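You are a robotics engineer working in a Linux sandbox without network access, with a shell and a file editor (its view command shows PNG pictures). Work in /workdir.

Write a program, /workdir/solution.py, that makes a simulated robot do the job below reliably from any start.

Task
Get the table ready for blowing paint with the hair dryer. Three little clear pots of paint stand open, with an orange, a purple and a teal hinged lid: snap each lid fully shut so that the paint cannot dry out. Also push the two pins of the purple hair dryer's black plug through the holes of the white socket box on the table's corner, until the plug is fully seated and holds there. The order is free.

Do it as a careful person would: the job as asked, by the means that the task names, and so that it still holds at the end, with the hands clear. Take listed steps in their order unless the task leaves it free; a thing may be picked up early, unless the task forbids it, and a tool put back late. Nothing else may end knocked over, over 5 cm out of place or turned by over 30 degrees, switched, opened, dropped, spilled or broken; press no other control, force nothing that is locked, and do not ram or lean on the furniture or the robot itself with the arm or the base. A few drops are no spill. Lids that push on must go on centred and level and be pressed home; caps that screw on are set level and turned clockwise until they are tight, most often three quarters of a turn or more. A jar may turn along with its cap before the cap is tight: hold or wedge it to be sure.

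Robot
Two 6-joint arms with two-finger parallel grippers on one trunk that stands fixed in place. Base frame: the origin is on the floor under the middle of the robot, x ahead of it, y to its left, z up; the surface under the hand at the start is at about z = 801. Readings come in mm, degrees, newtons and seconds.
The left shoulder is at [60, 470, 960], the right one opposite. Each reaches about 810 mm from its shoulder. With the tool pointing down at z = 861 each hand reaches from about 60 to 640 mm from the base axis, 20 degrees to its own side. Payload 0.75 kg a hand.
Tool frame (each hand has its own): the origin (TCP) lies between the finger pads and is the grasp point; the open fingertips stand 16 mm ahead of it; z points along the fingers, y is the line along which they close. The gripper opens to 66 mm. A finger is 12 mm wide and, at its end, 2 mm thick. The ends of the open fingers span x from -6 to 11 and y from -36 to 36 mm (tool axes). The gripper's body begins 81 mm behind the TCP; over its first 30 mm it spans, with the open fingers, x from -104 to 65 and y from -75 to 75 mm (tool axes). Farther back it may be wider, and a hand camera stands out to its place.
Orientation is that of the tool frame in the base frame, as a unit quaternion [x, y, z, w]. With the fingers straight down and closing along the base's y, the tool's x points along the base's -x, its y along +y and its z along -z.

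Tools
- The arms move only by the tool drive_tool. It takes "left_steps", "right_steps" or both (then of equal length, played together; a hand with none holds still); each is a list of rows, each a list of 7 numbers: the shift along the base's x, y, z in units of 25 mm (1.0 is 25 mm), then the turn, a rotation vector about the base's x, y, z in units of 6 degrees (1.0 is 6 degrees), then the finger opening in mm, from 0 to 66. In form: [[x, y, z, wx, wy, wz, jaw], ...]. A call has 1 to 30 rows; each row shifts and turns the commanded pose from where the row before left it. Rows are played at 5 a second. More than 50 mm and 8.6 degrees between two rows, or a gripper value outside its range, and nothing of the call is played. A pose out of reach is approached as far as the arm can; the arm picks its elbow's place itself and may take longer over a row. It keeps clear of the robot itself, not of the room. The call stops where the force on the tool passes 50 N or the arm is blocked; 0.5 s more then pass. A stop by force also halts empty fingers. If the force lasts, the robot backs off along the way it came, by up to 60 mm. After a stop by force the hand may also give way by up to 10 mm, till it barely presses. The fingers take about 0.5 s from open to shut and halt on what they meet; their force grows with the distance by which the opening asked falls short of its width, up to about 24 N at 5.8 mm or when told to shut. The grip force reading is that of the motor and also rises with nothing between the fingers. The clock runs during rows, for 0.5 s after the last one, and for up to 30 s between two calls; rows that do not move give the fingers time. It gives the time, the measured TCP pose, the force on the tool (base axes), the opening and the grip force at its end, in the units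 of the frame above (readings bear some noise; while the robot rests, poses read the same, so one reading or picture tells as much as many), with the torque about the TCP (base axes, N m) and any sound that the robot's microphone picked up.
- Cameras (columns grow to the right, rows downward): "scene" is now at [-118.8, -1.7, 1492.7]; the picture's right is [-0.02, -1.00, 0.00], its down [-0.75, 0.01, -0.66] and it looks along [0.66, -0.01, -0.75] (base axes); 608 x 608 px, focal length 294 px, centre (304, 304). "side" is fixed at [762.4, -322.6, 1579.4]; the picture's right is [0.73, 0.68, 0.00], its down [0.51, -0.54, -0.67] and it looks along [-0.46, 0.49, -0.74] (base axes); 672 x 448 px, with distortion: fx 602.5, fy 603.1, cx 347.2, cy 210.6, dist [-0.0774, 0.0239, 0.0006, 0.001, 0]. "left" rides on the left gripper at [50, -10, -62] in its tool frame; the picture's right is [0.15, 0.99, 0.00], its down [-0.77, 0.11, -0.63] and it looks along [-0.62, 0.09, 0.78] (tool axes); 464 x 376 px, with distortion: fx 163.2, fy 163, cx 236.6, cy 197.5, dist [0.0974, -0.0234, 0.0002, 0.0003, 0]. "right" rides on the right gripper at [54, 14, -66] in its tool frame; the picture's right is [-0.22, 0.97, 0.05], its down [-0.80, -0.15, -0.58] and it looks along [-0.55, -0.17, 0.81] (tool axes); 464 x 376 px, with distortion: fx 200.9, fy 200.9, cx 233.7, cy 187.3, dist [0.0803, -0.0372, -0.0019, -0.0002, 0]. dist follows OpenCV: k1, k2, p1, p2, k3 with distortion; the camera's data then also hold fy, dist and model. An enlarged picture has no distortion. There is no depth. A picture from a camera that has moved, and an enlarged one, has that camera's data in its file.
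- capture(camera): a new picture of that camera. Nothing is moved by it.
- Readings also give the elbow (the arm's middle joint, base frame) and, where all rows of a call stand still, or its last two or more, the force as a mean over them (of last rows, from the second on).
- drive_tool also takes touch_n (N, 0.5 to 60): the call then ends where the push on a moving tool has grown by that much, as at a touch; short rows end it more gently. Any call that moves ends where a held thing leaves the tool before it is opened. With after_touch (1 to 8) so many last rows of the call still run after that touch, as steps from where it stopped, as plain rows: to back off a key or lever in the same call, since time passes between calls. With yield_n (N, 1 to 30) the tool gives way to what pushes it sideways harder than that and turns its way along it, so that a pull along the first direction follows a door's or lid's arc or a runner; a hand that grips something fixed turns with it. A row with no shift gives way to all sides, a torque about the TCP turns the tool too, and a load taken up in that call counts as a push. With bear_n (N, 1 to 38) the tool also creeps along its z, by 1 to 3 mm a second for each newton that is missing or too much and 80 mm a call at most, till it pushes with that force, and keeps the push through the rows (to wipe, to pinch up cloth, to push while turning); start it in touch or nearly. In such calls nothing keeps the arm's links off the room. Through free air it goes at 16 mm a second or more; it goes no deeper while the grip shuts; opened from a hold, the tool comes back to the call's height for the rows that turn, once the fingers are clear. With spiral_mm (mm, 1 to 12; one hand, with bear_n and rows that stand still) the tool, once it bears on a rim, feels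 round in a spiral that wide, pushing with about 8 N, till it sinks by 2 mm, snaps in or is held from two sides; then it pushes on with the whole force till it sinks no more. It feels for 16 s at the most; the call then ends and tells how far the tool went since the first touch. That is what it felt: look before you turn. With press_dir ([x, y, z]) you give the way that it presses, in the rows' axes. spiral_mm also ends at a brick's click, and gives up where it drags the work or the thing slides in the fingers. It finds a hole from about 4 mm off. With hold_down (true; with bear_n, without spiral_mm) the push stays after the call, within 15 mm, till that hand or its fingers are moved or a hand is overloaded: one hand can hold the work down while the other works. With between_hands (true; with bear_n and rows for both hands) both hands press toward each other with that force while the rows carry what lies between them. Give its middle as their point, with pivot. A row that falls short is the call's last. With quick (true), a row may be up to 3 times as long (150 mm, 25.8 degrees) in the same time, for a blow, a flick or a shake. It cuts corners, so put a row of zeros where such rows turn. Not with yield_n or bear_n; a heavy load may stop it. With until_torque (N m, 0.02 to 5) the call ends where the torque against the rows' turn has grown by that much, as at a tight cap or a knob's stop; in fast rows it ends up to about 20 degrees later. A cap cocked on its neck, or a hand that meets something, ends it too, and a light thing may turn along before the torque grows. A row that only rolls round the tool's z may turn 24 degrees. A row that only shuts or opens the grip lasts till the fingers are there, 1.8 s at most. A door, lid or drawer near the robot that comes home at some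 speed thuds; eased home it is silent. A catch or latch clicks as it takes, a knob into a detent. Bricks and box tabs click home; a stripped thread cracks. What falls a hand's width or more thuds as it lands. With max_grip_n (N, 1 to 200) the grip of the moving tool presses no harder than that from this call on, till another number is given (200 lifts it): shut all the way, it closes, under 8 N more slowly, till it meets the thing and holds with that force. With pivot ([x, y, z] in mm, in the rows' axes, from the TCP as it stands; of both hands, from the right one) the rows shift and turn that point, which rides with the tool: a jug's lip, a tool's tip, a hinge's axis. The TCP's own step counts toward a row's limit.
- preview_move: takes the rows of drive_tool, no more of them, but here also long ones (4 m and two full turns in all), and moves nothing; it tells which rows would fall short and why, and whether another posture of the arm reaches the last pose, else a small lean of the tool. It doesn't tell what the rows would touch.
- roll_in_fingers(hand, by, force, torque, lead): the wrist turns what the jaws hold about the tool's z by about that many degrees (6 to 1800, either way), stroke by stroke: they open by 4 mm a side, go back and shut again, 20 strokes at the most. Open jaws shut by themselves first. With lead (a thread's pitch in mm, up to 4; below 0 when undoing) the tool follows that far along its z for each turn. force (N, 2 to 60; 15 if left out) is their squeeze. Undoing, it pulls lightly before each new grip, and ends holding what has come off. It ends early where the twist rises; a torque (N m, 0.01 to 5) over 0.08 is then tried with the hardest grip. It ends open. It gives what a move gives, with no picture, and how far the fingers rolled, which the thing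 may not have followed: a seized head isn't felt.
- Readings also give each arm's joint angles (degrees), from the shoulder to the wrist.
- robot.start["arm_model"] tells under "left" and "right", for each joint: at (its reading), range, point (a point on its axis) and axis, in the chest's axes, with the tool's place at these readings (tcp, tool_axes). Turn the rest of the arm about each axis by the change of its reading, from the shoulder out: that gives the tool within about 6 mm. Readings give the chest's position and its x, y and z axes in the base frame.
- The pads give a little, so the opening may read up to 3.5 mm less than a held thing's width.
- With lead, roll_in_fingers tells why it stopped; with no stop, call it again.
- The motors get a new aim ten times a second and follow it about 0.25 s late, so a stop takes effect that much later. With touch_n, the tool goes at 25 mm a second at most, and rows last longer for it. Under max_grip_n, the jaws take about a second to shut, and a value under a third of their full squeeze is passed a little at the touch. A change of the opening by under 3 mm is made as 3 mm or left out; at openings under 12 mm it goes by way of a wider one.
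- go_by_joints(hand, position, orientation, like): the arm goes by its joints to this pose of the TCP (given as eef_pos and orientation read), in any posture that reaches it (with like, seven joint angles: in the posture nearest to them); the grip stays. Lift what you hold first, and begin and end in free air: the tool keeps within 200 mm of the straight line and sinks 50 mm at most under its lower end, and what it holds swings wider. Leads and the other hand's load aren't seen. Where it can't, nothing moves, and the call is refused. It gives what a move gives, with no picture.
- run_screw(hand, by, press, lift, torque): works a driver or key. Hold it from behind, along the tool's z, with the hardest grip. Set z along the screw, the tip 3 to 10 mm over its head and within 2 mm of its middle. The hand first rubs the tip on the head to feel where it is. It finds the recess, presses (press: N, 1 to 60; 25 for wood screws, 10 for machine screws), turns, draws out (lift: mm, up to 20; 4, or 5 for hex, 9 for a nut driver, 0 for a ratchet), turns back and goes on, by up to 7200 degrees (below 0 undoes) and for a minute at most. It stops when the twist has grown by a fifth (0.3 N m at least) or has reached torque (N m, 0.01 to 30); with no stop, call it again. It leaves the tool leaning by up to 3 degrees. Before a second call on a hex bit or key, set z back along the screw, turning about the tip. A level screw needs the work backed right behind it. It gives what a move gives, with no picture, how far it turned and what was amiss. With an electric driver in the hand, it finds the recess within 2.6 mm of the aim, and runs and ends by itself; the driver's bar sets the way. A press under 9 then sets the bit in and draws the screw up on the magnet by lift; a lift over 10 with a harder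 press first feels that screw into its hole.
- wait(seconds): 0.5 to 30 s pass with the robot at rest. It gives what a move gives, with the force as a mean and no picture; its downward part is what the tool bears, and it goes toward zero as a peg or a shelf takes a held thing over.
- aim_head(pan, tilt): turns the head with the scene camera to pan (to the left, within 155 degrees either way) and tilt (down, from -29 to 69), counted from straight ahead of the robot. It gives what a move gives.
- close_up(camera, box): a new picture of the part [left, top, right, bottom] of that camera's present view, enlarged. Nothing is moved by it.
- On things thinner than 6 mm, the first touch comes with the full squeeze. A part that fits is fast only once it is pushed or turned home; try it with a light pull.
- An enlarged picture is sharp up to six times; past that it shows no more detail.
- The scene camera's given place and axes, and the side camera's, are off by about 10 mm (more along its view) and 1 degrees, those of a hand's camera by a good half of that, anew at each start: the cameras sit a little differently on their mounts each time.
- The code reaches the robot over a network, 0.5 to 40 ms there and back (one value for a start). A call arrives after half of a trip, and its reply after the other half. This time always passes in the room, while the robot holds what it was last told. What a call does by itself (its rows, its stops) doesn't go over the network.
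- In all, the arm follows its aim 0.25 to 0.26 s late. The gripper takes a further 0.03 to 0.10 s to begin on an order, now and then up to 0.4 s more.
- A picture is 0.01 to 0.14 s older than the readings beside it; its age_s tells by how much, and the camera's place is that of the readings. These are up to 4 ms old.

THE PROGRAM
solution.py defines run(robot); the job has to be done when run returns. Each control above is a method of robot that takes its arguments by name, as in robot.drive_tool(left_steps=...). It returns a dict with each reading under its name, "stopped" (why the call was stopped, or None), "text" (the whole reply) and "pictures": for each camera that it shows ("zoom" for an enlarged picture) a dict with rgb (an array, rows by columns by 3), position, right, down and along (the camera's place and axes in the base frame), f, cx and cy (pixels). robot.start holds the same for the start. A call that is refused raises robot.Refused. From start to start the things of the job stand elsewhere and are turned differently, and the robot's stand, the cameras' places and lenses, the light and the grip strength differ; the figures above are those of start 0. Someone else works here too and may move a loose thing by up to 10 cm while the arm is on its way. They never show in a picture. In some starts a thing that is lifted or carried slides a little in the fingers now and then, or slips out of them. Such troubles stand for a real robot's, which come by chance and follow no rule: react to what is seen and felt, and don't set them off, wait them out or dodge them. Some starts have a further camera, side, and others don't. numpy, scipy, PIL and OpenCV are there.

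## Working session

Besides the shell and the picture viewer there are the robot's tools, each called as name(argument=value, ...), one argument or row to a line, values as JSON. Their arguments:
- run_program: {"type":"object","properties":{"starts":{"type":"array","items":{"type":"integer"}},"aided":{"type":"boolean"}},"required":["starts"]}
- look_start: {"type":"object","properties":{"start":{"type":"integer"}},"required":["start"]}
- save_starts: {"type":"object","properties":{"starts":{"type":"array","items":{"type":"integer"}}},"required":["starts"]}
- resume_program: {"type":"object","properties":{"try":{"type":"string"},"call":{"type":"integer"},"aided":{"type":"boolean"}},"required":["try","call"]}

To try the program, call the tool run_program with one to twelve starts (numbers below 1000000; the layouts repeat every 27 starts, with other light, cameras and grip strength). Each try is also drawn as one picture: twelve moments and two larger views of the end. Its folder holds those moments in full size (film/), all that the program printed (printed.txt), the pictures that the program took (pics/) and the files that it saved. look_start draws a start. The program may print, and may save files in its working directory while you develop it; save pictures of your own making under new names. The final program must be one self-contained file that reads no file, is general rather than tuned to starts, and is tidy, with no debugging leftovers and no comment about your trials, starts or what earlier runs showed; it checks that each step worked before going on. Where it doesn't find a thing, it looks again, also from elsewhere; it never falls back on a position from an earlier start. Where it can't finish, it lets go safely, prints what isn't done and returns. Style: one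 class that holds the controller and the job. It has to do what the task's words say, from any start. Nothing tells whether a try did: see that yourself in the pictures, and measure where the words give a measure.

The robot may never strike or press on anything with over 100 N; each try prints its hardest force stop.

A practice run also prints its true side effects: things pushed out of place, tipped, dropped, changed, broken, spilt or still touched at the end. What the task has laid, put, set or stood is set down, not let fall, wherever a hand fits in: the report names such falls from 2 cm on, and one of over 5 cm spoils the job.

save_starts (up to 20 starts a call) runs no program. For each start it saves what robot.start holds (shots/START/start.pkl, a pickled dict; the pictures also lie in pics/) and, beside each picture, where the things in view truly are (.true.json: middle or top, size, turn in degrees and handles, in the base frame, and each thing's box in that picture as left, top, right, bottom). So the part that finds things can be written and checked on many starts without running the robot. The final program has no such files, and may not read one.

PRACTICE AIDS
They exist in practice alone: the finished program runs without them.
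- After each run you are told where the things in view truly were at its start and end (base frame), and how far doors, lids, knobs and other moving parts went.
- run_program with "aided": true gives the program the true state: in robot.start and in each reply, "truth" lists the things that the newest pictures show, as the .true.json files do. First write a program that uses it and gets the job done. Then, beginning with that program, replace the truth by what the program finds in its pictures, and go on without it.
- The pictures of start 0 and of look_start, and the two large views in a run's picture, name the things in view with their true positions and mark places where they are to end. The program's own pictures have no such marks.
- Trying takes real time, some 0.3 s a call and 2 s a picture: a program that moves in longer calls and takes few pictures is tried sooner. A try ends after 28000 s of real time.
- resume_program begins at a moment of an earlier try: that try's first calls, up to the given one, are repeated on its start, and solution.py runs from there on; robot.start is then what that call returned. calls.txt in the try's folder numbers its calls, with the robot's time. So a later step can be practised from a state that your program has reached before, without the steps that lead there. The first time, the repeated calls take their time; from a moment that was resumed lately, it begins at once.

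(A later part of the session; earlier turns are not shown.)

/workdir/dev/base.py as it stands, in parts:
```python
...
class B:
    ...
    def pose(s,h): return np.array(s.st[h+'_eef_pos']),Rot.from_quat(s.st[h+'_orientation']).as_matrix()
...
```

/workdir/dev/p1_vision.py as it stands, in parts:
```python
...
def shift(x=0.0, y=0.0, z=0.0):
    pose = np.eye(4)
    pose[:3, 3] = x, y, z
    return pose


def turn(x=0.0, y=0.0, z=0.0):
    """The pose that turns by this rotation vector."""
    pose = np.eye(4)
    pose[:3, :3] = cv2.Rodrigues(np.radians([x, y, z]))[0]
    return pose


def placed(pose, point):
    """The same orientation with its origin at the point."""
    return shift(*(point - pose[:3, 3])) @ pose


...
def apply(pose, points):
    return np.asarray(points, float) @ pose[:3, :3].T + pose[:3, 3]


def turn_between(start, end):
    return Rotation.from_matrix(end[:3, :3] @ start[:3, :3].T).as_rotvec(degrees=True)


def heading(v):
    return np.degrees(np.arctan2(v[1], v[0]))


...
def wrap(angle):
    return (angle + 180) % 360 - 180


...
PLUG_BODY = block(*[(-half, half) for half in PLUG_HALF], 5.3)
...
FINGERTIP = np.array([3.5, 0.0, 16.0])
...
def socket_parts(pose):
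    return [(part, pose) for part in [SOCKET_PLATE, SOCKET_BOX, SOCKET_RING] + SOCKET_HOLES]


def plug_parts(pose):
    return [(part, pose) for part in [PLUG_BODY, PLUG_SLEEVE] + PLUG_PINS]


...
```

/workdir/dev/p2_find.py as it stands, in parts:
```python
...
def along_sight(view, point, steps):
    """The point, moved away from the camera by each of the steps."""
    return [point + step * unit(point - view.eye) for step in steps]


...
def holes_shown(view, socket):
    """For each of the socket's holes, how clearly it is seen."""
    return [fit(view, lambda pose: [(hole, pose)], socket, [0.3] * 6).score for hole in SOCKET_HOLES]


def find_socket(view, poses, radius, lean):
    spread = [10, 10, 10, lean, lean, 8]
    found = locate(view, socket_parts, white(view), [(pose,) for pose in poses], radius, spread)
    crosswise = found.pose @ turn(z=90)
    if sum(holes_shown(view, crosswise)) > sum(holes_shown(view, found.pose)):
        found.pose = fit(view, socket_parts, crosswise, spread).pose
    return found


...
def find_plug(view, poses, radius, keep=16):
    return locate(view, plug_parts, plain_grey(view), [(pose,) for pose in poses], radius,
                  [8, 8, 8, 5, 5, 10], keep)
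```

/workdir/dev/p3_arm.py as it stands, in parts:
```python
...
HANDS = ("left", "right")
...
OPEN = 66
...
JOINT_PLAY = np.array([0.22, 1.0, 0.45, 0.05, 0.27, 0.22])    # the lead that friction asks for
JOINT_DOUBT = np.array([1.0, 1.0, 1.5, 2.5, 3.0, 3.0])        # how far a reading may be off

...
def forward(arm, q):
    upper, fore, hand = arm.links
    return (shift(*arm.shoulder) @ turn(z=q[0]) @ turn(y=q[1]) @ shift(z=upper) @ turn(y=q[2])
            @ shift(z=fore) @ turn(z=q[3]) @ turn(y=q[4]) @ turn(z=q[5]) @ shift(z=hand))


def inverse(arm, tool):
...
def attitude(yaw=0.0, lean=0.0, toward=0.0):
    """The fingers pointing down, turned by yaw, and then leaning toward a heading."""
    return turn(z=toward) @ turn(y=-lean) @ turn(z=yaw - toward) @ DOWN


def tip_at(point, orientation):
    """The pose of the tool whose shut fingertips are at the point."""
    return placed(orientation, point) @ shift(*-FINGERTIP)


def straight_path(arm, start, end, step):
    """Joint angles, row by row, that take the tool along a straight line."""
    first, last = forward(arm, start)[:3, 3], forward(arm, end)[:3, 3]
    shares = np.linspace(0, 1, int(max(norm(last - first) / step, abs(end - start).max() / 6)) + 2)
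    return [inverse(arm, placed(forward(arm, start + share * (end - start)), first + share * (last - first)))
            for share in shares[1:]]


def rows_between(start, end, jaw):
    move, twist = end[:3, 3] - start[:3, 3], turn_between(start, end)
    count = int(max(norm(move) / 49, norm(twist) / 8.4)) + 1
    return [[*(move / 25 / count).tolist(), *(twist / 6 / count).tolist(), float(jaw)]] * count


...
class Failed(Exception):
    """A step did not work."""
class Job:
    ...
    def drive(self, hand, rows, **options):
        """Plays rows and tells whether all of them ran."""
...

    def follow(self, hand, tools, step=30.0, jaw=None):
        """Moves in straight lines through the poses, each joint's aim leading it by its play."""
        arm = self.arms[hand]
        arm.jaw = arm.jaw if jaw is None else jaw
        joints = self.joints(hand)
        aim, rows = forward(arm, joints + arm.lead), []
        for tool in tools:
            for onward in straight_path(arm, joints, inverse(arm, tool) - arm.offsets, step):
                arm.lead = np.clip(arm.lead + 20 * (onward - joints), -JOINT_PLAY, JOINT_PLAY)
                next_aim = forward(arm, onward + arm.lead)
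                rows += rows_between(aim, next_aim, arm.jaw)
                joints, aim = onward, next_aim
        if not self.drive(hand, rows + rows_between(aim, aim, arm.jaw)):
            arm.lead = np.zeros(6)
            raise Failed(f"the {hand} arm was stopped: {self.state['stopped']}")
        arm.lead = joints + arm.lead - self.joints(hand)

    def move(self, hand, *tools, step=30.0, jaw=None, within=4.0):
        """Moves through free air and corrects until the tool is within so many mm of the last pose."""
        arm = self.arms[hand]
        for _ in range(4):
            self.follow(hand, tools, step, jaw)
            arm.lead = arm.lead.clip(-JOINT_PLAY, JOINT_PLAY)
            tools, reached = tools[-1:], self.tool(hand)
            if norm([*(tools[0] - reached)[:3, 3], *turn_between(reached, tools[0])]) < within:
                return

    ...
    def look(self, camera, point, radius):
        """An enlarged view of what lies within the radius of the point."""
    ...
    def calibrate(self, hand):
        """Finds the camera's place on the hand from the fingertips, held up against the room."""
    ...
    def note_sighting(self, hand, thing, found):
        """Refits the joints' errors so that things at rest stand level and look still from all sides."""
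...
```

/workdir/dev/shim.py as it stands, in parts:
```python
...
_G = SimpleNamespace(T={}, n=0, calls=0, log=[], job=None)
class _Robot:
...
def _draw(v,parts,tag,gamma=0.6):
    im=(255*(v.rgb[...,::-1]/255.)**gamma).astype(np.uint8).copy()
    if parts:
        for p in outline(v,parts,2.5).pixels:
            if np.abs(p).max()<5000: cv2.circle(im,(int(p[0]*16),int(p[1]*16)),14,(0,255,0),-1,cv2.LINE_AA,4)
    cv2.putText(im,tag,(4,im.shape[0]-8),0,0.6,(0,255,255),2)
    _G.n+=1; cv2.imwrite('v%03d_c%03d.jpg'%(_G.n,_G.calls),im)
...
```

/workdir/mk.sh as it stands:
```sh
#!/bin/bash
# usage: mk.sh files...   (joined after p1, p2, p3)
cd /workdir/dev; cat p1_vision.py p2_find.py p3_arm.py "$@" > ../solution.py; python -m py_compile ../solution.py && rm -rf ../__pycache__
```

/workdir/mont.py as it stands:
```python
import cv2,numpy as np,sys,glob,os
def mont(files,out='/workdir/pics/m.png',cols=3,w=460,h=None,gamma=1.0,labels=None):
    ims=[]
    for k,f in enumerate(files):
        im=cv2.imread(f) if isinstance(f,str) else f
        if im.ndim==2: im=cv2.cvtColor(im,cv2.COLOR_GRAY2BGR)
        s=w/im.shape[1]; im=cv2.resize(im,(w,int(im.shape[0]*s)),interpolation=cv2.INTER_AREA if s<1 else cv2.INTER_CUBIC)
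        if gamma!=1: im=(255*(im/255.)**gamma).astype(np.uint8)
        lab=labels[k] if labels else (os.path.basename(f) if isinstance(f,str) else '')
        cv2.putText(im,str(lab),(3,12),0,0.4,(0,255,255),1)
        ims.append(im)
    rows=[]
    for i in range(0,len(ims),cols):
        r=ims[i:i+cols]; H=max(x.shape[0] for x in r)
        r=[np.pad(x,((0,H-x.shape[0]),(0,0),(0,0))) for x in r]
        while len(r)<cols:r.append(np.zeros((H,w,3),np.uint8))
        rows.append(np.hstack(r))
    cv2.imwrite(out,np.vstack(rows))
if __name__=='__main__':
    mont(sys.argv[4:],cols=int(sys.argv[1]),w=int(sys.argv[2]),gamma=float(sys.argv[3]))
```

View /workdir/pics/m.png

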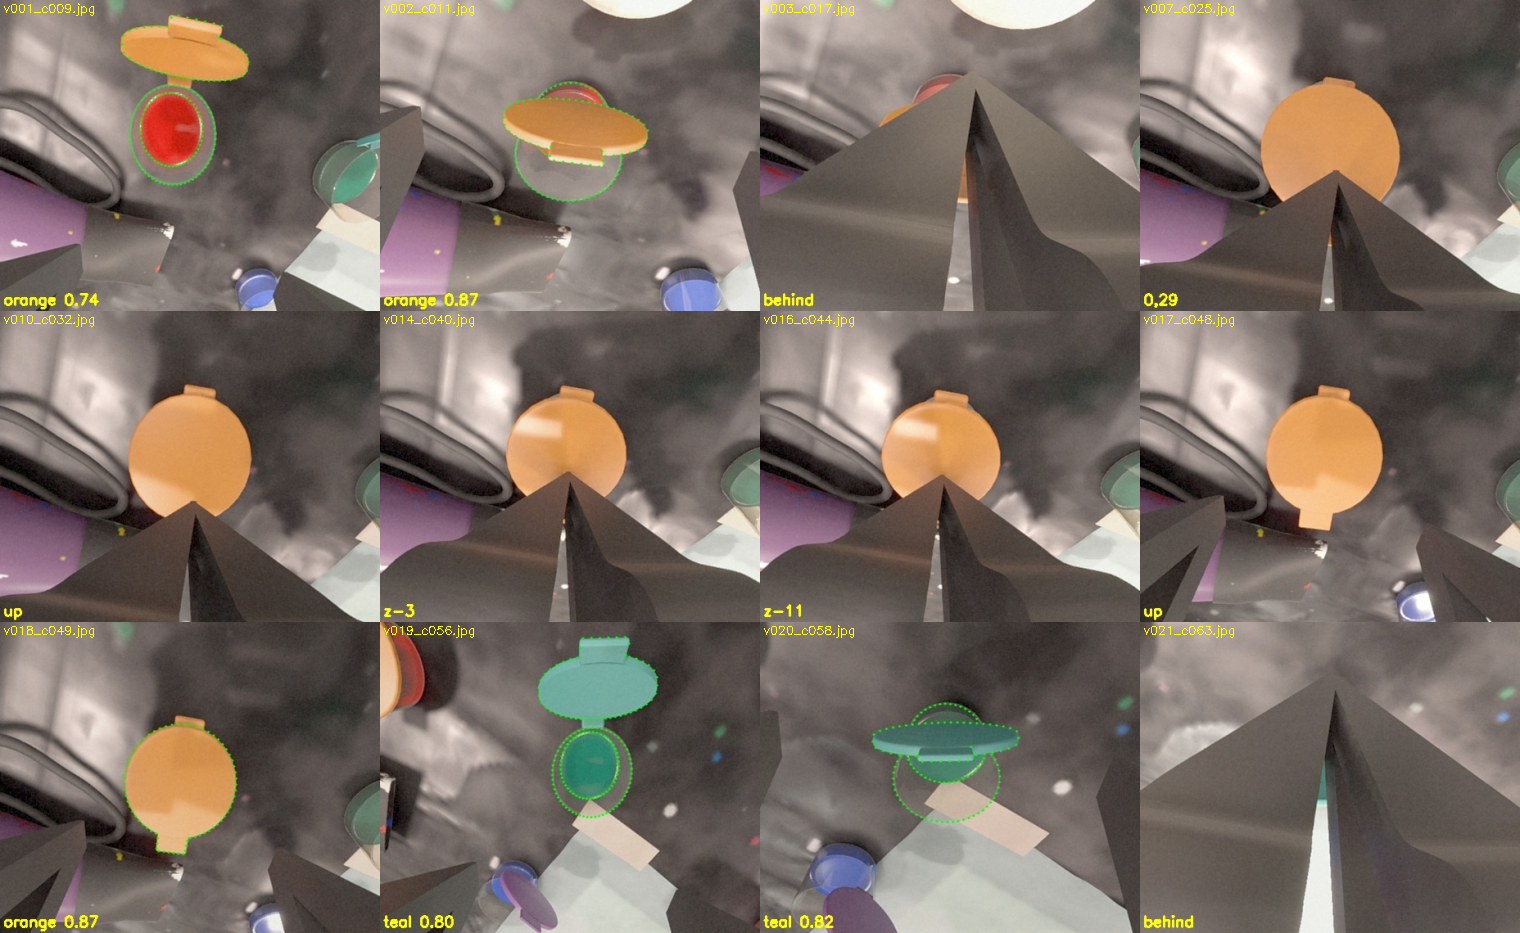

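```bash
cd /workdir/dev
python - <<'E'
s=open('p3_arm.py').read()
s=s.replace("""JOINT_DOUBT =""","""JOINT_GIVE = np.array([1.0, 0.25, 0.25, 3.0, 1.4, 3.0])       # the lead for each N m
JOINT_DOUBT =""")
s=s.replace('''def rows_between''','''def lead_for_push(arm, joints, newtons):
    """How far each joint's aim must lead it for the fingertips to push straight down."""
    heights = np.array([apply(forward(arm, joints + arm.offsets + step), FINGERTIP)[2]
                        for step in np.eye(7, 6)])
    return JOINT_GIVE * newtons * np.degrees(heights[6] - heights[:6]) / 1000


def rows_between''')
i=s.index('    def follow'); k=s.index('    def move')
s=s[:i]+'''    def follow(self, hand, tools, step=30.0, jaw=None, push=0.0):
        """Moves in straight lines through the poses while pushing down with so many newtons."""
        arm = self.arms[hand]
        arm.jaw = arm.jaw if jaw is None else jaw
        joints = self.joints(hand)
        aim, play, rows = joints + arm.lead, arm.lead, []
        for tool in tools:
            for onward in straight_path(arm, joints, inverse(arm, tool) - arm.offsets, step):
                play = np.clip(play + 20 * (onward - joints), -JOINT_PLAY, JOINT_PLAY)
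                next_aim = onward + play + lead_for_push(arm, onward, push)
                rows += rows_between(forward(arm, aim), forward(arm, next_aim), arm.jaw)
                joints, aim = onward, next_aim
        if not self.drive(hand, rows + [[0.0] * 6 + [float(arm.jaw)]]):
            arm.lead = np.zeros(6)
            raise Failed(f"the {hand} arm was stopped: {self.state['stopped']}")
        arm.lead = aim - self.joints(hand)

    def grip(self, hand, jaw):
        self.arms[hand].jaw = jaw
        self.drive(hand, [[0.0] * 6 + [float(jaw)]] * 3)
        return self.state[f"{hand}_opening"]

'''+s[k:]
open('p3_arm.py','w').write(s)
E
cat > x2.py <<'E'
def run(robot):
    j=Job(_Robot(robot)); h='right'; arm=j.arms[h]
    for x in HANDS: j.calibrate(x)
    j.look('scene',np.array([450,-100,850.]),300)
    def tp():
        t=_G.T['hair dryer plug']; return shift(*t['centre'])@shift(z=9.5)@turn(z=t['yaw'])
    t=_G.T['table socket']; S=shift(*t['centre'])@shift(z=11)@turn(z=t['yaw'])
    sock=SimpleNamespace(pose=S,stay=object())
    def see_sock(rad,block=()):
        v=j.look(h,sock.pose[:3,3],55+rad); v.blockers+=block
        f=find_socket(v,[placed(sock.pose,p)@turn(z=y) for p in along_sight(v,sock.pose[:3,3],(-rad/3,0,rad/3)) for y in (-5,0,5)],rad,4)
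        _draw(v,socket_parts(f.pose),'sock %.2f'%f.score); j.note_sighting(h,sock,f)
        print('  sock %.2f'%f.score,(sock.pose-S)[:3,3],turn_between(S,sock.pose),'off',arm.offsets)
    for p,y,rad in (([30,0,110],30,35),([10,0,40],0,12)):
        j.move(h,tip_at(sock.pose[:3,3]+p,attitude(y))); see_sock(rad)
    P=tp(); HOLD=tip_at(np.array([0,0,-6.]),attitude(-90))
    def level(P): return shift(*P[:3,3])@turn(z=heading(P[:3,0]))
    j.move(h,shift(z=80)@j.tool(h))
    for z,rad in ((110,35),(45,12),(20,8)):
        j.move(h,shift(z=z)@level(P)@HOLD,within=3,jaw=OPEN if z>30 else 52)
        v=j.look(h,P[:3,3],40+rad); f=find_plug(v,[placed(P,p)@turn(z=y) for p in along_sight(v,P[:3,3],(-rad/3,0,rad/3)) for y in (-6,0,6)],rad); P=f.pose
        _draw(v,plug_parts(P),'plug %.2f'%f.score); print('  plug %.2f'%f.score,(P-tp())[:3,3],turn_between(tp(),P),_G.T['hair dryer plug']['tilt'],f.doubt,j.joints(h))
    j.move(h,level(P)@HOLD,step=8,within=2); print('grip',j.grip(h,0),j.state[h+'_grip_force'])
    held=inv(HOLD)
    def see_held(held):
        P=j.tool(h)@held; v=j.look(h,P[:3,3],42)
        f=find_plug(v,[placed(P,p)@turn(x=y) for p in along_sight(v,P[:3,3],(-4,0,4)) for y in (-8,0,8)],6,4)
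        _draw(v,plug_parts(f.pose),'held %.2f'%f.score); held=inv(j.tool(h))@f.pose; D=HOLD@held
        print('  held %.2f'%f.score,D[:3,3],turn_between(np.eye(4),D),f.doubt,'est in sock',apply(inv(sock.pose)@f.pose,[0,0,-9.5]),turn_between(np.eye(4),inv(sock.pose)@f.pose),'true',apply(inv(S)@tp(),[0,0,-9.5]),wrap(heading(tp()[:3,0])-t['yaw']).round(),_G.T['hair dryer plug']['tilt'],'F',np.array(j.state[h+'_wrist_force']))
        return held
    held=see_held(held)
    j.move(h,shift(z=85)@j.tool(h),step=15); held=see_held(held)
    j.move(h,sock.pose@shift(z=31+40)@inv(held),step=15); held=see_held(held); see_sock(8,[(PLUG_BODY,j.tool(h)@held)])
    for z in (8,3):
        j.move(h,sock.pose@shift(z=31+z)@inv(held),step=8,within=1); held=see_held(held); see_sock(5,[(PLUG_BODY,j.tool(h)@held)])
    j.move(h,sock.pose@shift(z=31+2)@inv(held),step=8,within=.6); see_held(held)
    try:
      for z,F in ((-2,0),(-6,0),(-12,0),(-19,0),(-19,10),(-19,20),(-19,30)):
        j.follow(h,[sock.pose@shift(z=31+z)@inv(held)],3,push=F); print(z,F,end=''); see_held(held)
    except Failed as e: print(e)
    j.move(h,j.tool(h)); j.grip(h,OPEN); j.move(h,shift(z=60)@j.tool(h)); _draw(j.look(h,sock.pose[:3,3],70),None,'end'); print(apply(inv(S)@tp(),[0,0,-9.5]))
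E
../mk.sh shim.py x2.py
```

```text
(no output)
```

run_program(
  starts=[0],
  aided=true,
)

```text
start 0: the program ran to its end; ended at 72 s after 68 calls; force stops 0; side effects: none; picture: runs/009_start0/film.png
truly, at the start (base frame, mm): orange pot lid middle [407.0, 120.0, 870.0], turned to 100.0 degrees (shut 0.0, open 130.0); purple pot lid middle [471.0, 275.0, 870.0], turned to 100.0 degrees (shut 0.0, open 130.0); teal pot lid middle [366.0, 228.0, 869.0], turned to 108.6 degrees (shut 0.0, open 130.0); hair dryer plug middle [459.0, -65.0, 822.0], turned 103.0 degrees; table socket middle [379.0, -171.0, 835.0], turned 96.0 degrees; timer dial middle [344.0, 104.0, 849.0], turned to 0.0 degrees (shut 0.0, open 355.0); kitchen timer middle [344.0, 104.0, 818.0], turned 132.0 degrees; bottle cap middle [358.0, 508.0, 949.0], turned 51.0 degrees; teal-lidded pot middle [392.0, 255.0, 821.0], turned 135.0 degrees; orange-lidded pot middle [437.0, 134.0, 821.0], turned 115.0 degrees; red paint bottle middle [358.0, 508.0, 877.0], turned 51.0 degrees; purple-lidded pot middle [504.0, 273.0, 821.0], turned 86.0 degrees; bottle cap middle [336.0, 597.0, 949.0], turned 128.0 degrees; hair dryer middle [610.0, 84.0, 824.0], turned 104.0 degrees; yellow paint bottle middle [336.0, 597.0, 877.0], turned 128.0 degrees; bottle cap middle [374.0, 667.0, 949.0], turned 74.0 degrees
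truly, at the end (base frame, mm): orange pot lid middle [407.0, 120.0, 870.0], turned to 100.0 degrees (shut 0.0, open 130.0); purple pot lid middle [471.0, 275.0, 870.0], turned to 100.0 degrees (shut 0.0, open 130.0); teal pot lid middle [366.0, 228.0, 869.0], turned to 108.6 degrees (shut 0.0, open 130.0); hair dryer plug middle [375.0, -167.0, 867.0], turned 135.0 degrees; table socket middle [379.0, -171.0, 835.0], turned 96.0 degrees; bottle cap middle [358.0, 508.0, 949.0], turned 51.0 degrees; bottle cap middle [336.0, 597.0, 949.0], turned 128.0 degrees; hair dryer cord middle [568.0, -94.0, 811.0]; bottle cap middle [374.0, 667.0, 949.0], turned 74.0 degrees; red paint bottle middle [358.0, 508.0, 877.0], turned 51.0 degrees; yellow paint bottle middle [336.0, 597.0, 877.0], turned 128.0 degrees; timer dial middle [344.0, 104.0, 849.0], turned to 0.0 degrees (shut 0.0, open 355.0); kitchen timer middle [344.0, 104.0, 818.0], turned 132.0 degrees; hair dryer middle [610.0, 84.0, 824.0], turned 104.0 degrees; blue paint bottle middle [374.0, 667.0, 877.0], turned 74.0 degrees; orange-lidded pot middle [437.0, 134.0, 821.0], turned 115.0 degrees
truly, parts that move: orange pot lid turns from 0 (shut) to 130 (open) degrees: 100 at the start, 100 to 100 on the way, 100 at the end; purple pot lid turns from 0 (shut) to 130 (open) degrees: 100 at the start, 100 to 100 on the way, 100 at the end; teal pot lid turns from 0 (shut) to 130 (open) degrees: 108.6 at the start, 108.6 to 108.6 on the way, 108.6 at the end; timer dial turns from 0 (shut) to 355 (open) degrees: 0 at the start, 0 to 0 on the way, 0 at the end; hair dryer switch slides from 0 (shut) to 16 (open) mm: -0 at the start, -0 to -0 on the way, -0 at the end
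28.2 -1.  87.6 34.9]
grip 35.0 24.7
  held 0.69 [-0.1 -0.7  0.6] [-2.  -1.1 -0.1] [0.1 0.1 0.3 1.  0.8 0.4] est in sock [ 99.3 -88.8 -26.1] [-2.  -1.   7.2] true [ 96.  -91.5 -24. ] 7.0 2 F [-20.8 -19.9   0.8]
  held 0.69 [-0.1 -0.7  0.6] [-2.  -1.7 -0.3] [0.2 0.1 0.3 1.1 0.8 0.4] est in sock [100.6 -88.8  55. ] [-1.6 -1.4  7.3] true [ 95.7 -93.5  57. ] 7.0 1 F [-20.4 -19.7  -5. ]
  held 0.76 [-0.4 -1.  -0. ] [-2.1 -0.3  0.2] [0.1 0.1 0.3 1.1 0.8 0.4] est in sock [-0.3 -0.  61.4] [-0.1  1.2  0.4] true [ 1.1  0.9 66. ] 0.0 1 F [16.  14.2 -0.7]
  sock 0.87 [7.3 3.7 6.3] [ 0.5  0.2 88.8] off [-0.  -0.3 -0.7  0.9 -1.2 -0.9]
  held 0.74 [-0.2 -0.9  0.6] [-0.9 -2.3 -0.4] [0.1 0.1 0.3 0.8 1.1 0.4] est in sock [-0.4  0.7 30.3] [ 1.2 -1.5 -1.1] true [-2.1 -0.8 33. ] 89.0 1 F [14.4 12.5 -2.2]
  sock 0.62 [5.8 5.3 4.7] [-0.6 -0.5 89.9] off [-0.  -0.2 -0.6  1.4 -1.3 -2. ]
  held 0.71 [-0.1 -0.8  0.5] [-1.3 -2.1 -0.4] [0.1 0.1 0.3 0.8 1.1 0.4] est in sock [-0.9 -0.2 24.5] [-0.7  0.3 -0.1] true [-0.1 -1.  26. ] 90.0 3 F [-4.2 -2.2  1.4]
  sock 0.69 [5.3 5.2 4.8] [-0.2 -0.5 90.2] off [-0.  -0.2 -0.6  1.5 -1.3 -2.3]
  held 0.72 [-0.2 -0.9  0.5] [-1.4 -2.2 -0.3] [0.1 0.1 0.3 0.8 1.1 0.4] est in sock [-0.9 -0.5 23.8] [-0.1  0.1  0. ] true [-0.1 -1.  26. ] 90.0 2 F [13.5 10.8 -0.2]
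-2 0  held 0.72 [-0.1 -0.8  0.7] [-1.  -1.2 -0.6] [0.1 0.1 0.3 0.8 1.1 0.4] est in sock [-0.3  0.7 19.7] [ 0.1  1.  -0.2] true [-1.   0.1 22. ] 90.0 2 F [ 5.5  6.7 10.3]
-6 0  held 0.73 [-0.1 -0.8  0.7] [-1.  -1.7 -0.5] [0.1 0.1 0.3 0.8 1.1 0.4] est in sock [-1.3  0.1 19.8] [-0.1  0.8 -0.2] true [-0.1 -1.  22. ] 90.0 3 F [ 5.   4.  15.9]
-12 0  held 0.69 [-0.1 -0.8  0.6] [-1.4 -2.2 -0.3] [0.1 0.1 0.3 0.8 1.1 0.4] est in sock [-2.8 -1.5 19.6] [-0.8  0.9 -0. ] true [ 0.8 -2.1 22. ] 90.0 3 F [ 6.3  5.7 22. ]
-19 0  held 0.72 [-0.2 -0.8  0.6] [-1.7 -2.7 -0.3] [0.1 0.1 0.3 0.8 1.  0.5] est in sock [-4.9 -2.9 20.1] [-1.6  1.4 -0.1] true [ 2.6 -4.3 22. ] 90.0 4 F [ 7.2  5.9 28.5]
-19 10  held 0.73 [-0.3 -0.8  0.8] [-0.9 -3.1 -0.1] [0.1 0.1 0.3 0.8 1.  0.4] est in sock [-4.8 -2.6 20.4] [-0.8  1.1  0.3] true [ 2.6 -4.3 22. ] 90.0 4 F [ 4.7  2.4 34. ]
-19 20  held 0.79 [-0.4 -0.8  1.3] [-1.6 -4.1 -0.3] [0.1 0.1 0.3 0.8 1.  0.5] est in sock [-5.6 -2.4 20. ] [-2.   0.   0.1] true [ 2.5 -5.3 22. ] 90.0 3 F [11.5 11.6 42.9]
-19 30  held 0.50 [-0.8  4.4  8.2] [-0.8 -7.5  0.9] [0.1 0.1 0.3 1.2 1.4 0.5] est in sock [ 3.7 11.8  9.5] [ 0.9 -5.7  0.6] true [-4.7  3.5 16. ] 89.0 45 F [ 5.   0.4 33.7]
[ 4.4  3.6 21. ]
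```

```bash
cd /workdir/runs/009_start0 && cat printed.txt; python ../../mont.py 5 310 1 v*
```

```text
  sock 0.76 [6.3 8.1 5.2] [-0.1 -0.  -2.4] off [ 0.  -0.2 -0.4  1.4 -1.8  0. ]
  sock 0.85 [5.7 4.2 7. ] [ 0.3  0.  -2. ] off [ 0.  -0.3 -0.6  1.  -1.1 -0.2]
  plug 0.77 [ 9.3  4.9 -3.3] [ 7.5 -0.1 -1.9] 2 [0.4 0.1 1.  1.8 2.1 0.5] [ 45.2  66.7  11.5  -1.  104.2  32.3]
  plug 0.80 [6.5 4.  4.7] [ 1.  -1.1 -2.4] 2 [0.2 0.1 0.4 1.  1.2 0.3] [44.9 67.3 22.8 -0.8 91.7 33.8]
  plug 0.79 [6.5 4.1 4.8] [ 1.4 -2.  -2. ] 2 [0.2 0.1 0.3 1.  1.  0.4] [45.1 66.3 28.2 -1.  87.6 34.9]
grip 35.0 24.7
  held 0.69 [-0.1 -0.7  0.6] [-2.  -1.1 -0.1] [0.1 0.1 0.3 1.  0.8 0.4] est in sock [ 99.3 -88.8 -26.1] [-2.  -1.   7.2] true [ 96.  -91.5 -24. ] 7.0 2 F [-20.8 -19.9   0.8]
  held 0.69 [-0.1 -0.7  0.6] [-2.  -1.7 -0.3] [0.2 0.1 0.3 1.1 0.8 0.4] est in sock [100.6 -88.8  55. ] [-1.6 -1.4  7.3] true [ 95.7 -93.5  57. ] 7.0 1 F [-20.4 -19.7  -5. ]
  held 0.76 [-0.4 -1.  -0. ] [-2.1 -0.3  0.2] [0.1 0.1 0.3 1.1 0.8 0.4] est in sock [-0.3 -0.  61.4] [-0.1  1.2  0.4] true [ 1.1  0.9 66. ] 0.0 1 F [16.  14.2 -0.7]
  sock 0.87 [7.3 3.7 6.3] [ 0.5  0.2 88.8] off [-0.  -0.3 -0.7  0.9 -1.2 -0.9]
  held 0.74 [-0.2 -0.9  0.6] [-0.9 -2.3 -0.4] [0.1 0.1 0.3 0.8 1.1 0.4] est in sock [-0.4  0.7 30.3] [ 1.2 -1.5 -1.1] true [-2.1 -0.8 33. ] 89.0 1 F [14.4 12.5 -2.2]
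  sock 0.62 [5.8 5.3 4.7] [-0.6 -0.5 89.9] off [-0.  -0.2 -0.6  1.4 -1.3 -2. ]
  held 0.71 [-0.1 -0.8  0.5] [-1.3 -2.1 -0.4] [0.1 0.1 0.3 0.8 1.1 0.4] est in sock [-0.9 -0.2 24.5] [-0.7  0.3 -0.1] true [-0.1 -1.  26. ] 90.0 3 F [-4.2 -2.2  1.4]
  sock 0.69 [5.3 5.2 4.8] [-0.2 -0.5 90.2] off [-0.  -0.2 -0.6  1.5 -1.3 -2.3]
  held 0.72 [-0.2 -0.9  0.5] [-1.4 -2.2 -0.3] [0.1 0.1 0.3 0.8 1.1 0.4] est in sock [-0.9 -0.5 23.8] [-0.1  0.1  0. ] true [-0.1 -1.  26. ] 90.0 2 F [13.5 10.8 -0.2]
-2 0  held 0.72 [-0.1 -0.8  0.7] [-1.  -1.2 -0.6] [0.1 0.1 0.3 0.8 1.1 0.4] est in sock [-0.3  0.7 19.7] [ 0.1  1.  -0.2] true [-1.   0.1 22. ] 90.0 2 F [ 5.5  6.7 10.3]
-6 0  held 0.73 [-0.1 -0.8  0.7] [-1.  -1.7 -0.5] [0.1 0.1 0.3 0.8 1.1 0.4] est in sock [-1.3  0.1 19.8] [-0.1  0.8 -0.2] true [-0.1 -1.  22. ] 90.0 3 F [ 5.   4.  15.9]
-12 0  held 0.69 [-0.1 -0.8  0.6] [-1.4 -2.2 -0.3] [0.1 0.1 0.3 0.8 1.1 0.4] est in sock [-2.8 -1.5 19.6] [-0.8  0.9 -0. ] true [ 0.8 -2.1 22. ] 90.0 3 F [ 6.3  5.7 22. ]
-19 0  held 0.72 [-0.2 -0.8  0.6] [-1.7 -2.7 -0.3] [0.1 0.1 0.3 0.8 1.  0.5] est in sock [-4.9 -2.9 20.1] [-1.6  1.4 -0.1] true [ 2.6 -4.3 22. ] 90.0 4 F [ 7.2  5.9 28.5]
-19 10  held 0.73 [-0.3 -0.8  0.8] [-0.9 -3.1 -0.1] [0.1 0.1 0.3 0.8 1.  0.4] est in sock [-4.8 -2.6 20.4] [-0.8  1.1  0.3] true [ 2.6 -4.3 22. ] 90.0 4 F [ 4.7  2.4 34. ]
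-19 20  held 0.79 [-0.4 -0.8  1.3] [-1.6 -4.1 -0.3] [0.1 0.1 0.3 0.8 1.  0.5] est in sock [-5.6 -2.4 20. ] [-2.   0.   0.1] true [ 2.5 -5.3 22. ] 90.0 3 F [11.5 11.6 42.9]
-19 30  held 0.50 [-0.8  4.4  8.2] [-0.8 -7.5  0.9] [0.1 0.1 0.3 1.2 1.4 0.5] est in sock [ 3.7 11.8  9.5] [ 0.9 -5.7  0.6] true [-4.7  3.5 16. ] 89.0 45 F [ 5.   0.4 33.7]
[ 4.4  3.6 21. ]
```

View /workdir/pics/m.png

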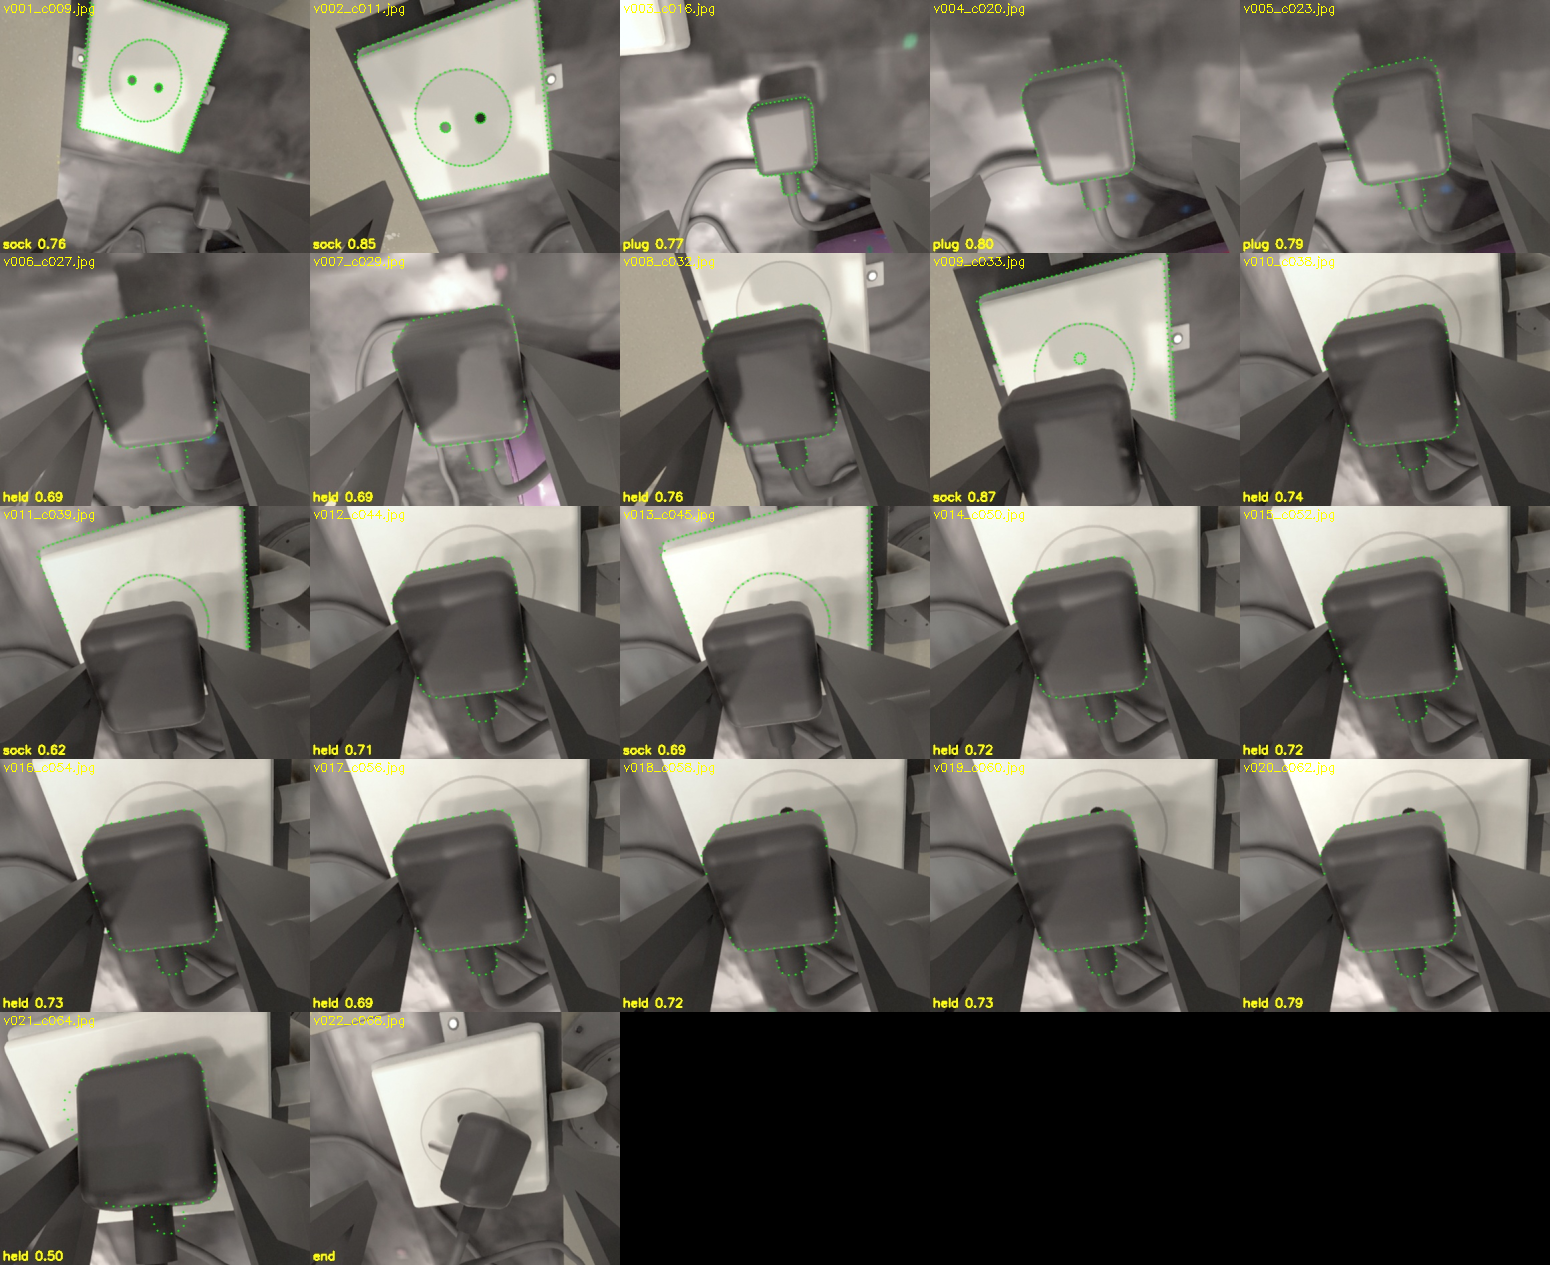

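```bash
cd /workdir/dev && python - <<'E'
s=open('p2_find.py').read()
s=s.replace("if sum(holes_shown(view, crosswise)) > sum(holes_shown(view, found.pose)):","if min(holes_shown(view, crosswise)) > max(0.35, *holes_shown(view, found.pose)):")
open('p2_find.py','w').write(s)
s=open('shim.py').read()
s+='''_print=print
def print(*a,**k):
    with open('dbg.txt','a') as f: _print(*a,**k,file=f)
'''
open('shim.py','w').write(s)
s=open('x2.py').read()
s=s.replace("((-2,0),(-6,0),(-12,0),(-19,0),(-19,10),(-19,20),(-19,30))","((-2,0),(-5,0),(-8,0),(-12,0),(-16,0),(-20,0),(-20,8),(-20,16))").replace("f.doubt,'est in sock'","'est'").replace(",f.doubt,j.joints(h))",")")
open('x2.py','w').write(s)
E
../mk.sh shim.py x2.py
```

```text
(no output)
```

run_program(
  starts=[0,3],
  aided=true,
)

```text
start 0: the program ran to its end; ended at 65 s after 66 calls; force stops 0; side effects: none; picture: runs/010_start0/film.png
truly, at the start (base frame, mm): orange pot lid middle [407.0, 120.0, 870.0], turned to 100.0 degrees (shut 0.0, open 130.0); purple pot lid middle [471.0, 275.0, 870.0], turned to 100.0 degrees (shut 0.0, open 130.0); teal pot lid middle [366.0, 228.0, 869.0], turned to 108.6 degrees (shut 0.0, open 130.0); hair dryer plug middle [459.0, -65.0, 822.0], turned 103.0 degrees; table socket middle [379.0, -171.0, 835.0], turned 96.0 degrees; timer dial middle [344.0, 104.0, 849.0], turned to 0.0 degrees (shut 0.0, open 355.0); kitchen timer middle [344.0, 104.0, 818.0], turned 132.0 degrees; bottle cap middle [358.0, 508.0, 949.0], turned 51.0 degrees; teal-lidded pot middle [392.0, 255.0, 821.0], turned 135.0 degrees; orange-lidded pot middle [437.0, 134.0, 821.0], turned 115.0 degrees; red paint bottle middle [358.0, 508.0, 877.0], turned 51.0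 degrees; purple-lidded pot middle [504.0, 273.0, 821.0], turned 86.0 degrees; bottle cap middle [336.0, 597.0, 949.0], turned 128.0 degrees; hair dryer middle [610.0, 84.0, 824.0], turned 104.0 degrees; yellow paint bottle middle [336.0, 597.0, 877.0], turned 128.0 degrees; bottle cap middle [374.0, 667.0, 949.0], turned 74.0 degrees
truly, at the end (base frame, mm): orange pot lid middle [407.0, 120.0, 870.0], turned to 100.0 degrees (shut 0.0, open 130.0); purple pot lid middle [471.0, 275.0, 870.0], turned to 100.0 degrees (shut 0.0, open 130.0); teal pot lid middle [366.0, 228.0, 869.0], turned to 108.6 degrees (shut 0.0, open 130.0); hair dryer plug middle [379.0, -171.0, 853.0], turned 96.0 degrees; table socket middle [379.0, -171.0, 835.0], turned 96.0 degrees; bottle cap middle [358.0, 508.0, 949.0], turned 51.0 degrees; bottle cap middle [336.0, 597.0, 949.0], turned 128.0 degrees; bottle cap middle [374.0, 667.0, 949.0], turned 74.0 degrees; hair dryer cord middle [599.0, -110.0, 809.0]; red paint bottle middle [358.0, 508.0, 877.0], turned 51.0 degrees; yellow paint bottle middle [336.0, 597.0, 877.0], turned 128.0 degrees; timer dial middle [344.0, 104.0, 849.0], turned to 0.0 degrees (shut 0.0, open 355.0); kitchen timer middle [344.0, 104.0, 818.0], turned 132.0 degrees; hair dryer middle [610.0, 84.0, 824.0], turned 104.0 degrees; blue paint bottle middle [374.0, 667.0, 877.0], turned 74.0 degrees; orange-lidded pot middle [437.0, 134.0, 821.0], turned 115.0 degrees
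truly, parts that move: orange pot lid turns from 0 (shut) to 130 (open) degrees: 100 at the start, 100 to 100 on the way, 100 at the end; purple pot lid turns from 0 (shut) to 130 (open) degrees: 100 at the start, 100 to 100 on the way, 100 at the end; teal pot lid turns from 0 (shut) to 130 (open) degrees: 108.6 at the start, 108.6 to 108.6 on the way, 108.6 at the end; timer dial turns from 0 (shut) to 355 (open) degrees: 0 at the start, 0 to 0 on the way, 0 at the end; hair dryer switch slides from 0 (shut) to 16 (open) mm: -0 at the start, -0 to -0 on the way, -0 at the end

start 3: the program ran to its end; ended at 81 s after 78 calls; force stops 0; side effects: none; picture: runs/010_start3/film.png
truly, at the start (base frame, mm): orange pot lid middle [412.0, 159.0, 868.0], turned to 103.9 degrees (shut 0.0, open 130.0); purple pot lid middle [553.0, 302.0, 868.0], turned to 96.1 degrees (shut 0.0, open 130.0); teal pot lid middle [421.0, 247.0, 868.0], turned to 100.0 degrees (shut 0.0, open 130.0); hair dryer plug middle [564.0, -90.0, 820.0], turned -84.0 degrees; table socket middle [394.0, -156.0, 833.0], turned 96.0 degrees; bottle cap middle [308.0, 499.0, 947.0], turned 144.0 degrees; timer dial middle [400.0, 105.0, 847.0], turned to 0.0 degrees (shut 0.0, open 355.0); kitchen timer middle [400.0, 105.0, 816.0], turned 120.0 degrees; red paint bottle middle [308.0, 499.0, 875.0], turned 144.0 degrees; orange-lidded pot middle [433.0, 187.0, 819.0], turned 143.0 degrees; teal-lidded pot middle [450.0, 263.0, 819.0], turned 118.0 degrees; bottle cap middle [309.0, 634.0, 947.0], turned 111.0 degrees; purple-lidded pot middle [570.0, 329.0, 819.0], turned 148.0 degrees; hair dryer middle [623.0, 102.0, 823.0], turned 104.0 degrees; yellow paint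 bottle middle [309.0, 634.0, 875.0], turned 111.0 degrees; bottle cap middle [390.0, 724.0, 947.0], turned 105.0 degrees
truly, at the end (base frame, mm): orange pot lid middle [412.0, 159.0, 868.0], turned to 103.9 degrees (shut 0.0, open 130.0); purple pot lid middle [553.0, 302.0, 868.0], turned to 96.1 degrees (shut 0.0, open 130.0); teal pot lid middle [421.0, 247.0, 868.0], turned to 100.0 degrees (shut 0.0, open 130.0); hair dryer plug middle [457.0, -225.0, 813.0], turned -121.0 degrees; table socket middle [394.0, -156.0, 833.0], turned 96.0 degrees; bottle cap middle [308.0, 499.0, 947.0], turned 144.0 degrees; bottle cap middle [309.0, 634.0, 947.0], turned 111.0 degrees; hair dryer cord middle [629.0, -103.0, 810.0]; red paint bottle middle [308.0, 499.0, 875.0], turned 144.0 degrees; bottle cap middle [390.0, 724.0, 947.0], turned 105.0 degrees; timer dial middle [400.0, 105.0, 847.0], turned to 0.0 degrees (shut 0.0, open 355.0); hair dryer middle [623.0, 102.0, 823.0], turned 104.0 degrees; kitchen timer middle [400.0, 105.0, 816.0], turned 120.0 degrees; bottle cap middle [297.0, 731.0, 947.0], turned 108.0 degrees; yellow paint bottle middle [309.0, 634.0, 875.0], turned 111.0 degrees; hair dryer switch middle [653.0, 54.0, 847.0], slid to -0.0 (shut 0.0, open 16.0)
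truly, parts that move: orange pot lid turns from 0 (shut) to 130 (open) degrees: 103.9 at the start, 103.9 to 103.9 on the way, 103.9 at the end; purple pot lid turns from 0 (shut) to 130 (open) degrees: 96.1 at the start, 96.1 to 96.1 on the way, 96.1 at the end; teal pot lid turns from 0 (shut) to 130 (open) degrees: 100 at the start, 100 to 100 on the way, 100 at the end; timer dial turns from 0 (shut) to 355 (open) degrees: 0 at the start, 0 to 0 on the way, 0 at the end; hair dryer switch slides from 0 (shut) to 16 (open) mm: -0 at the start, -0 to -0 on the way, -0 at the end
```

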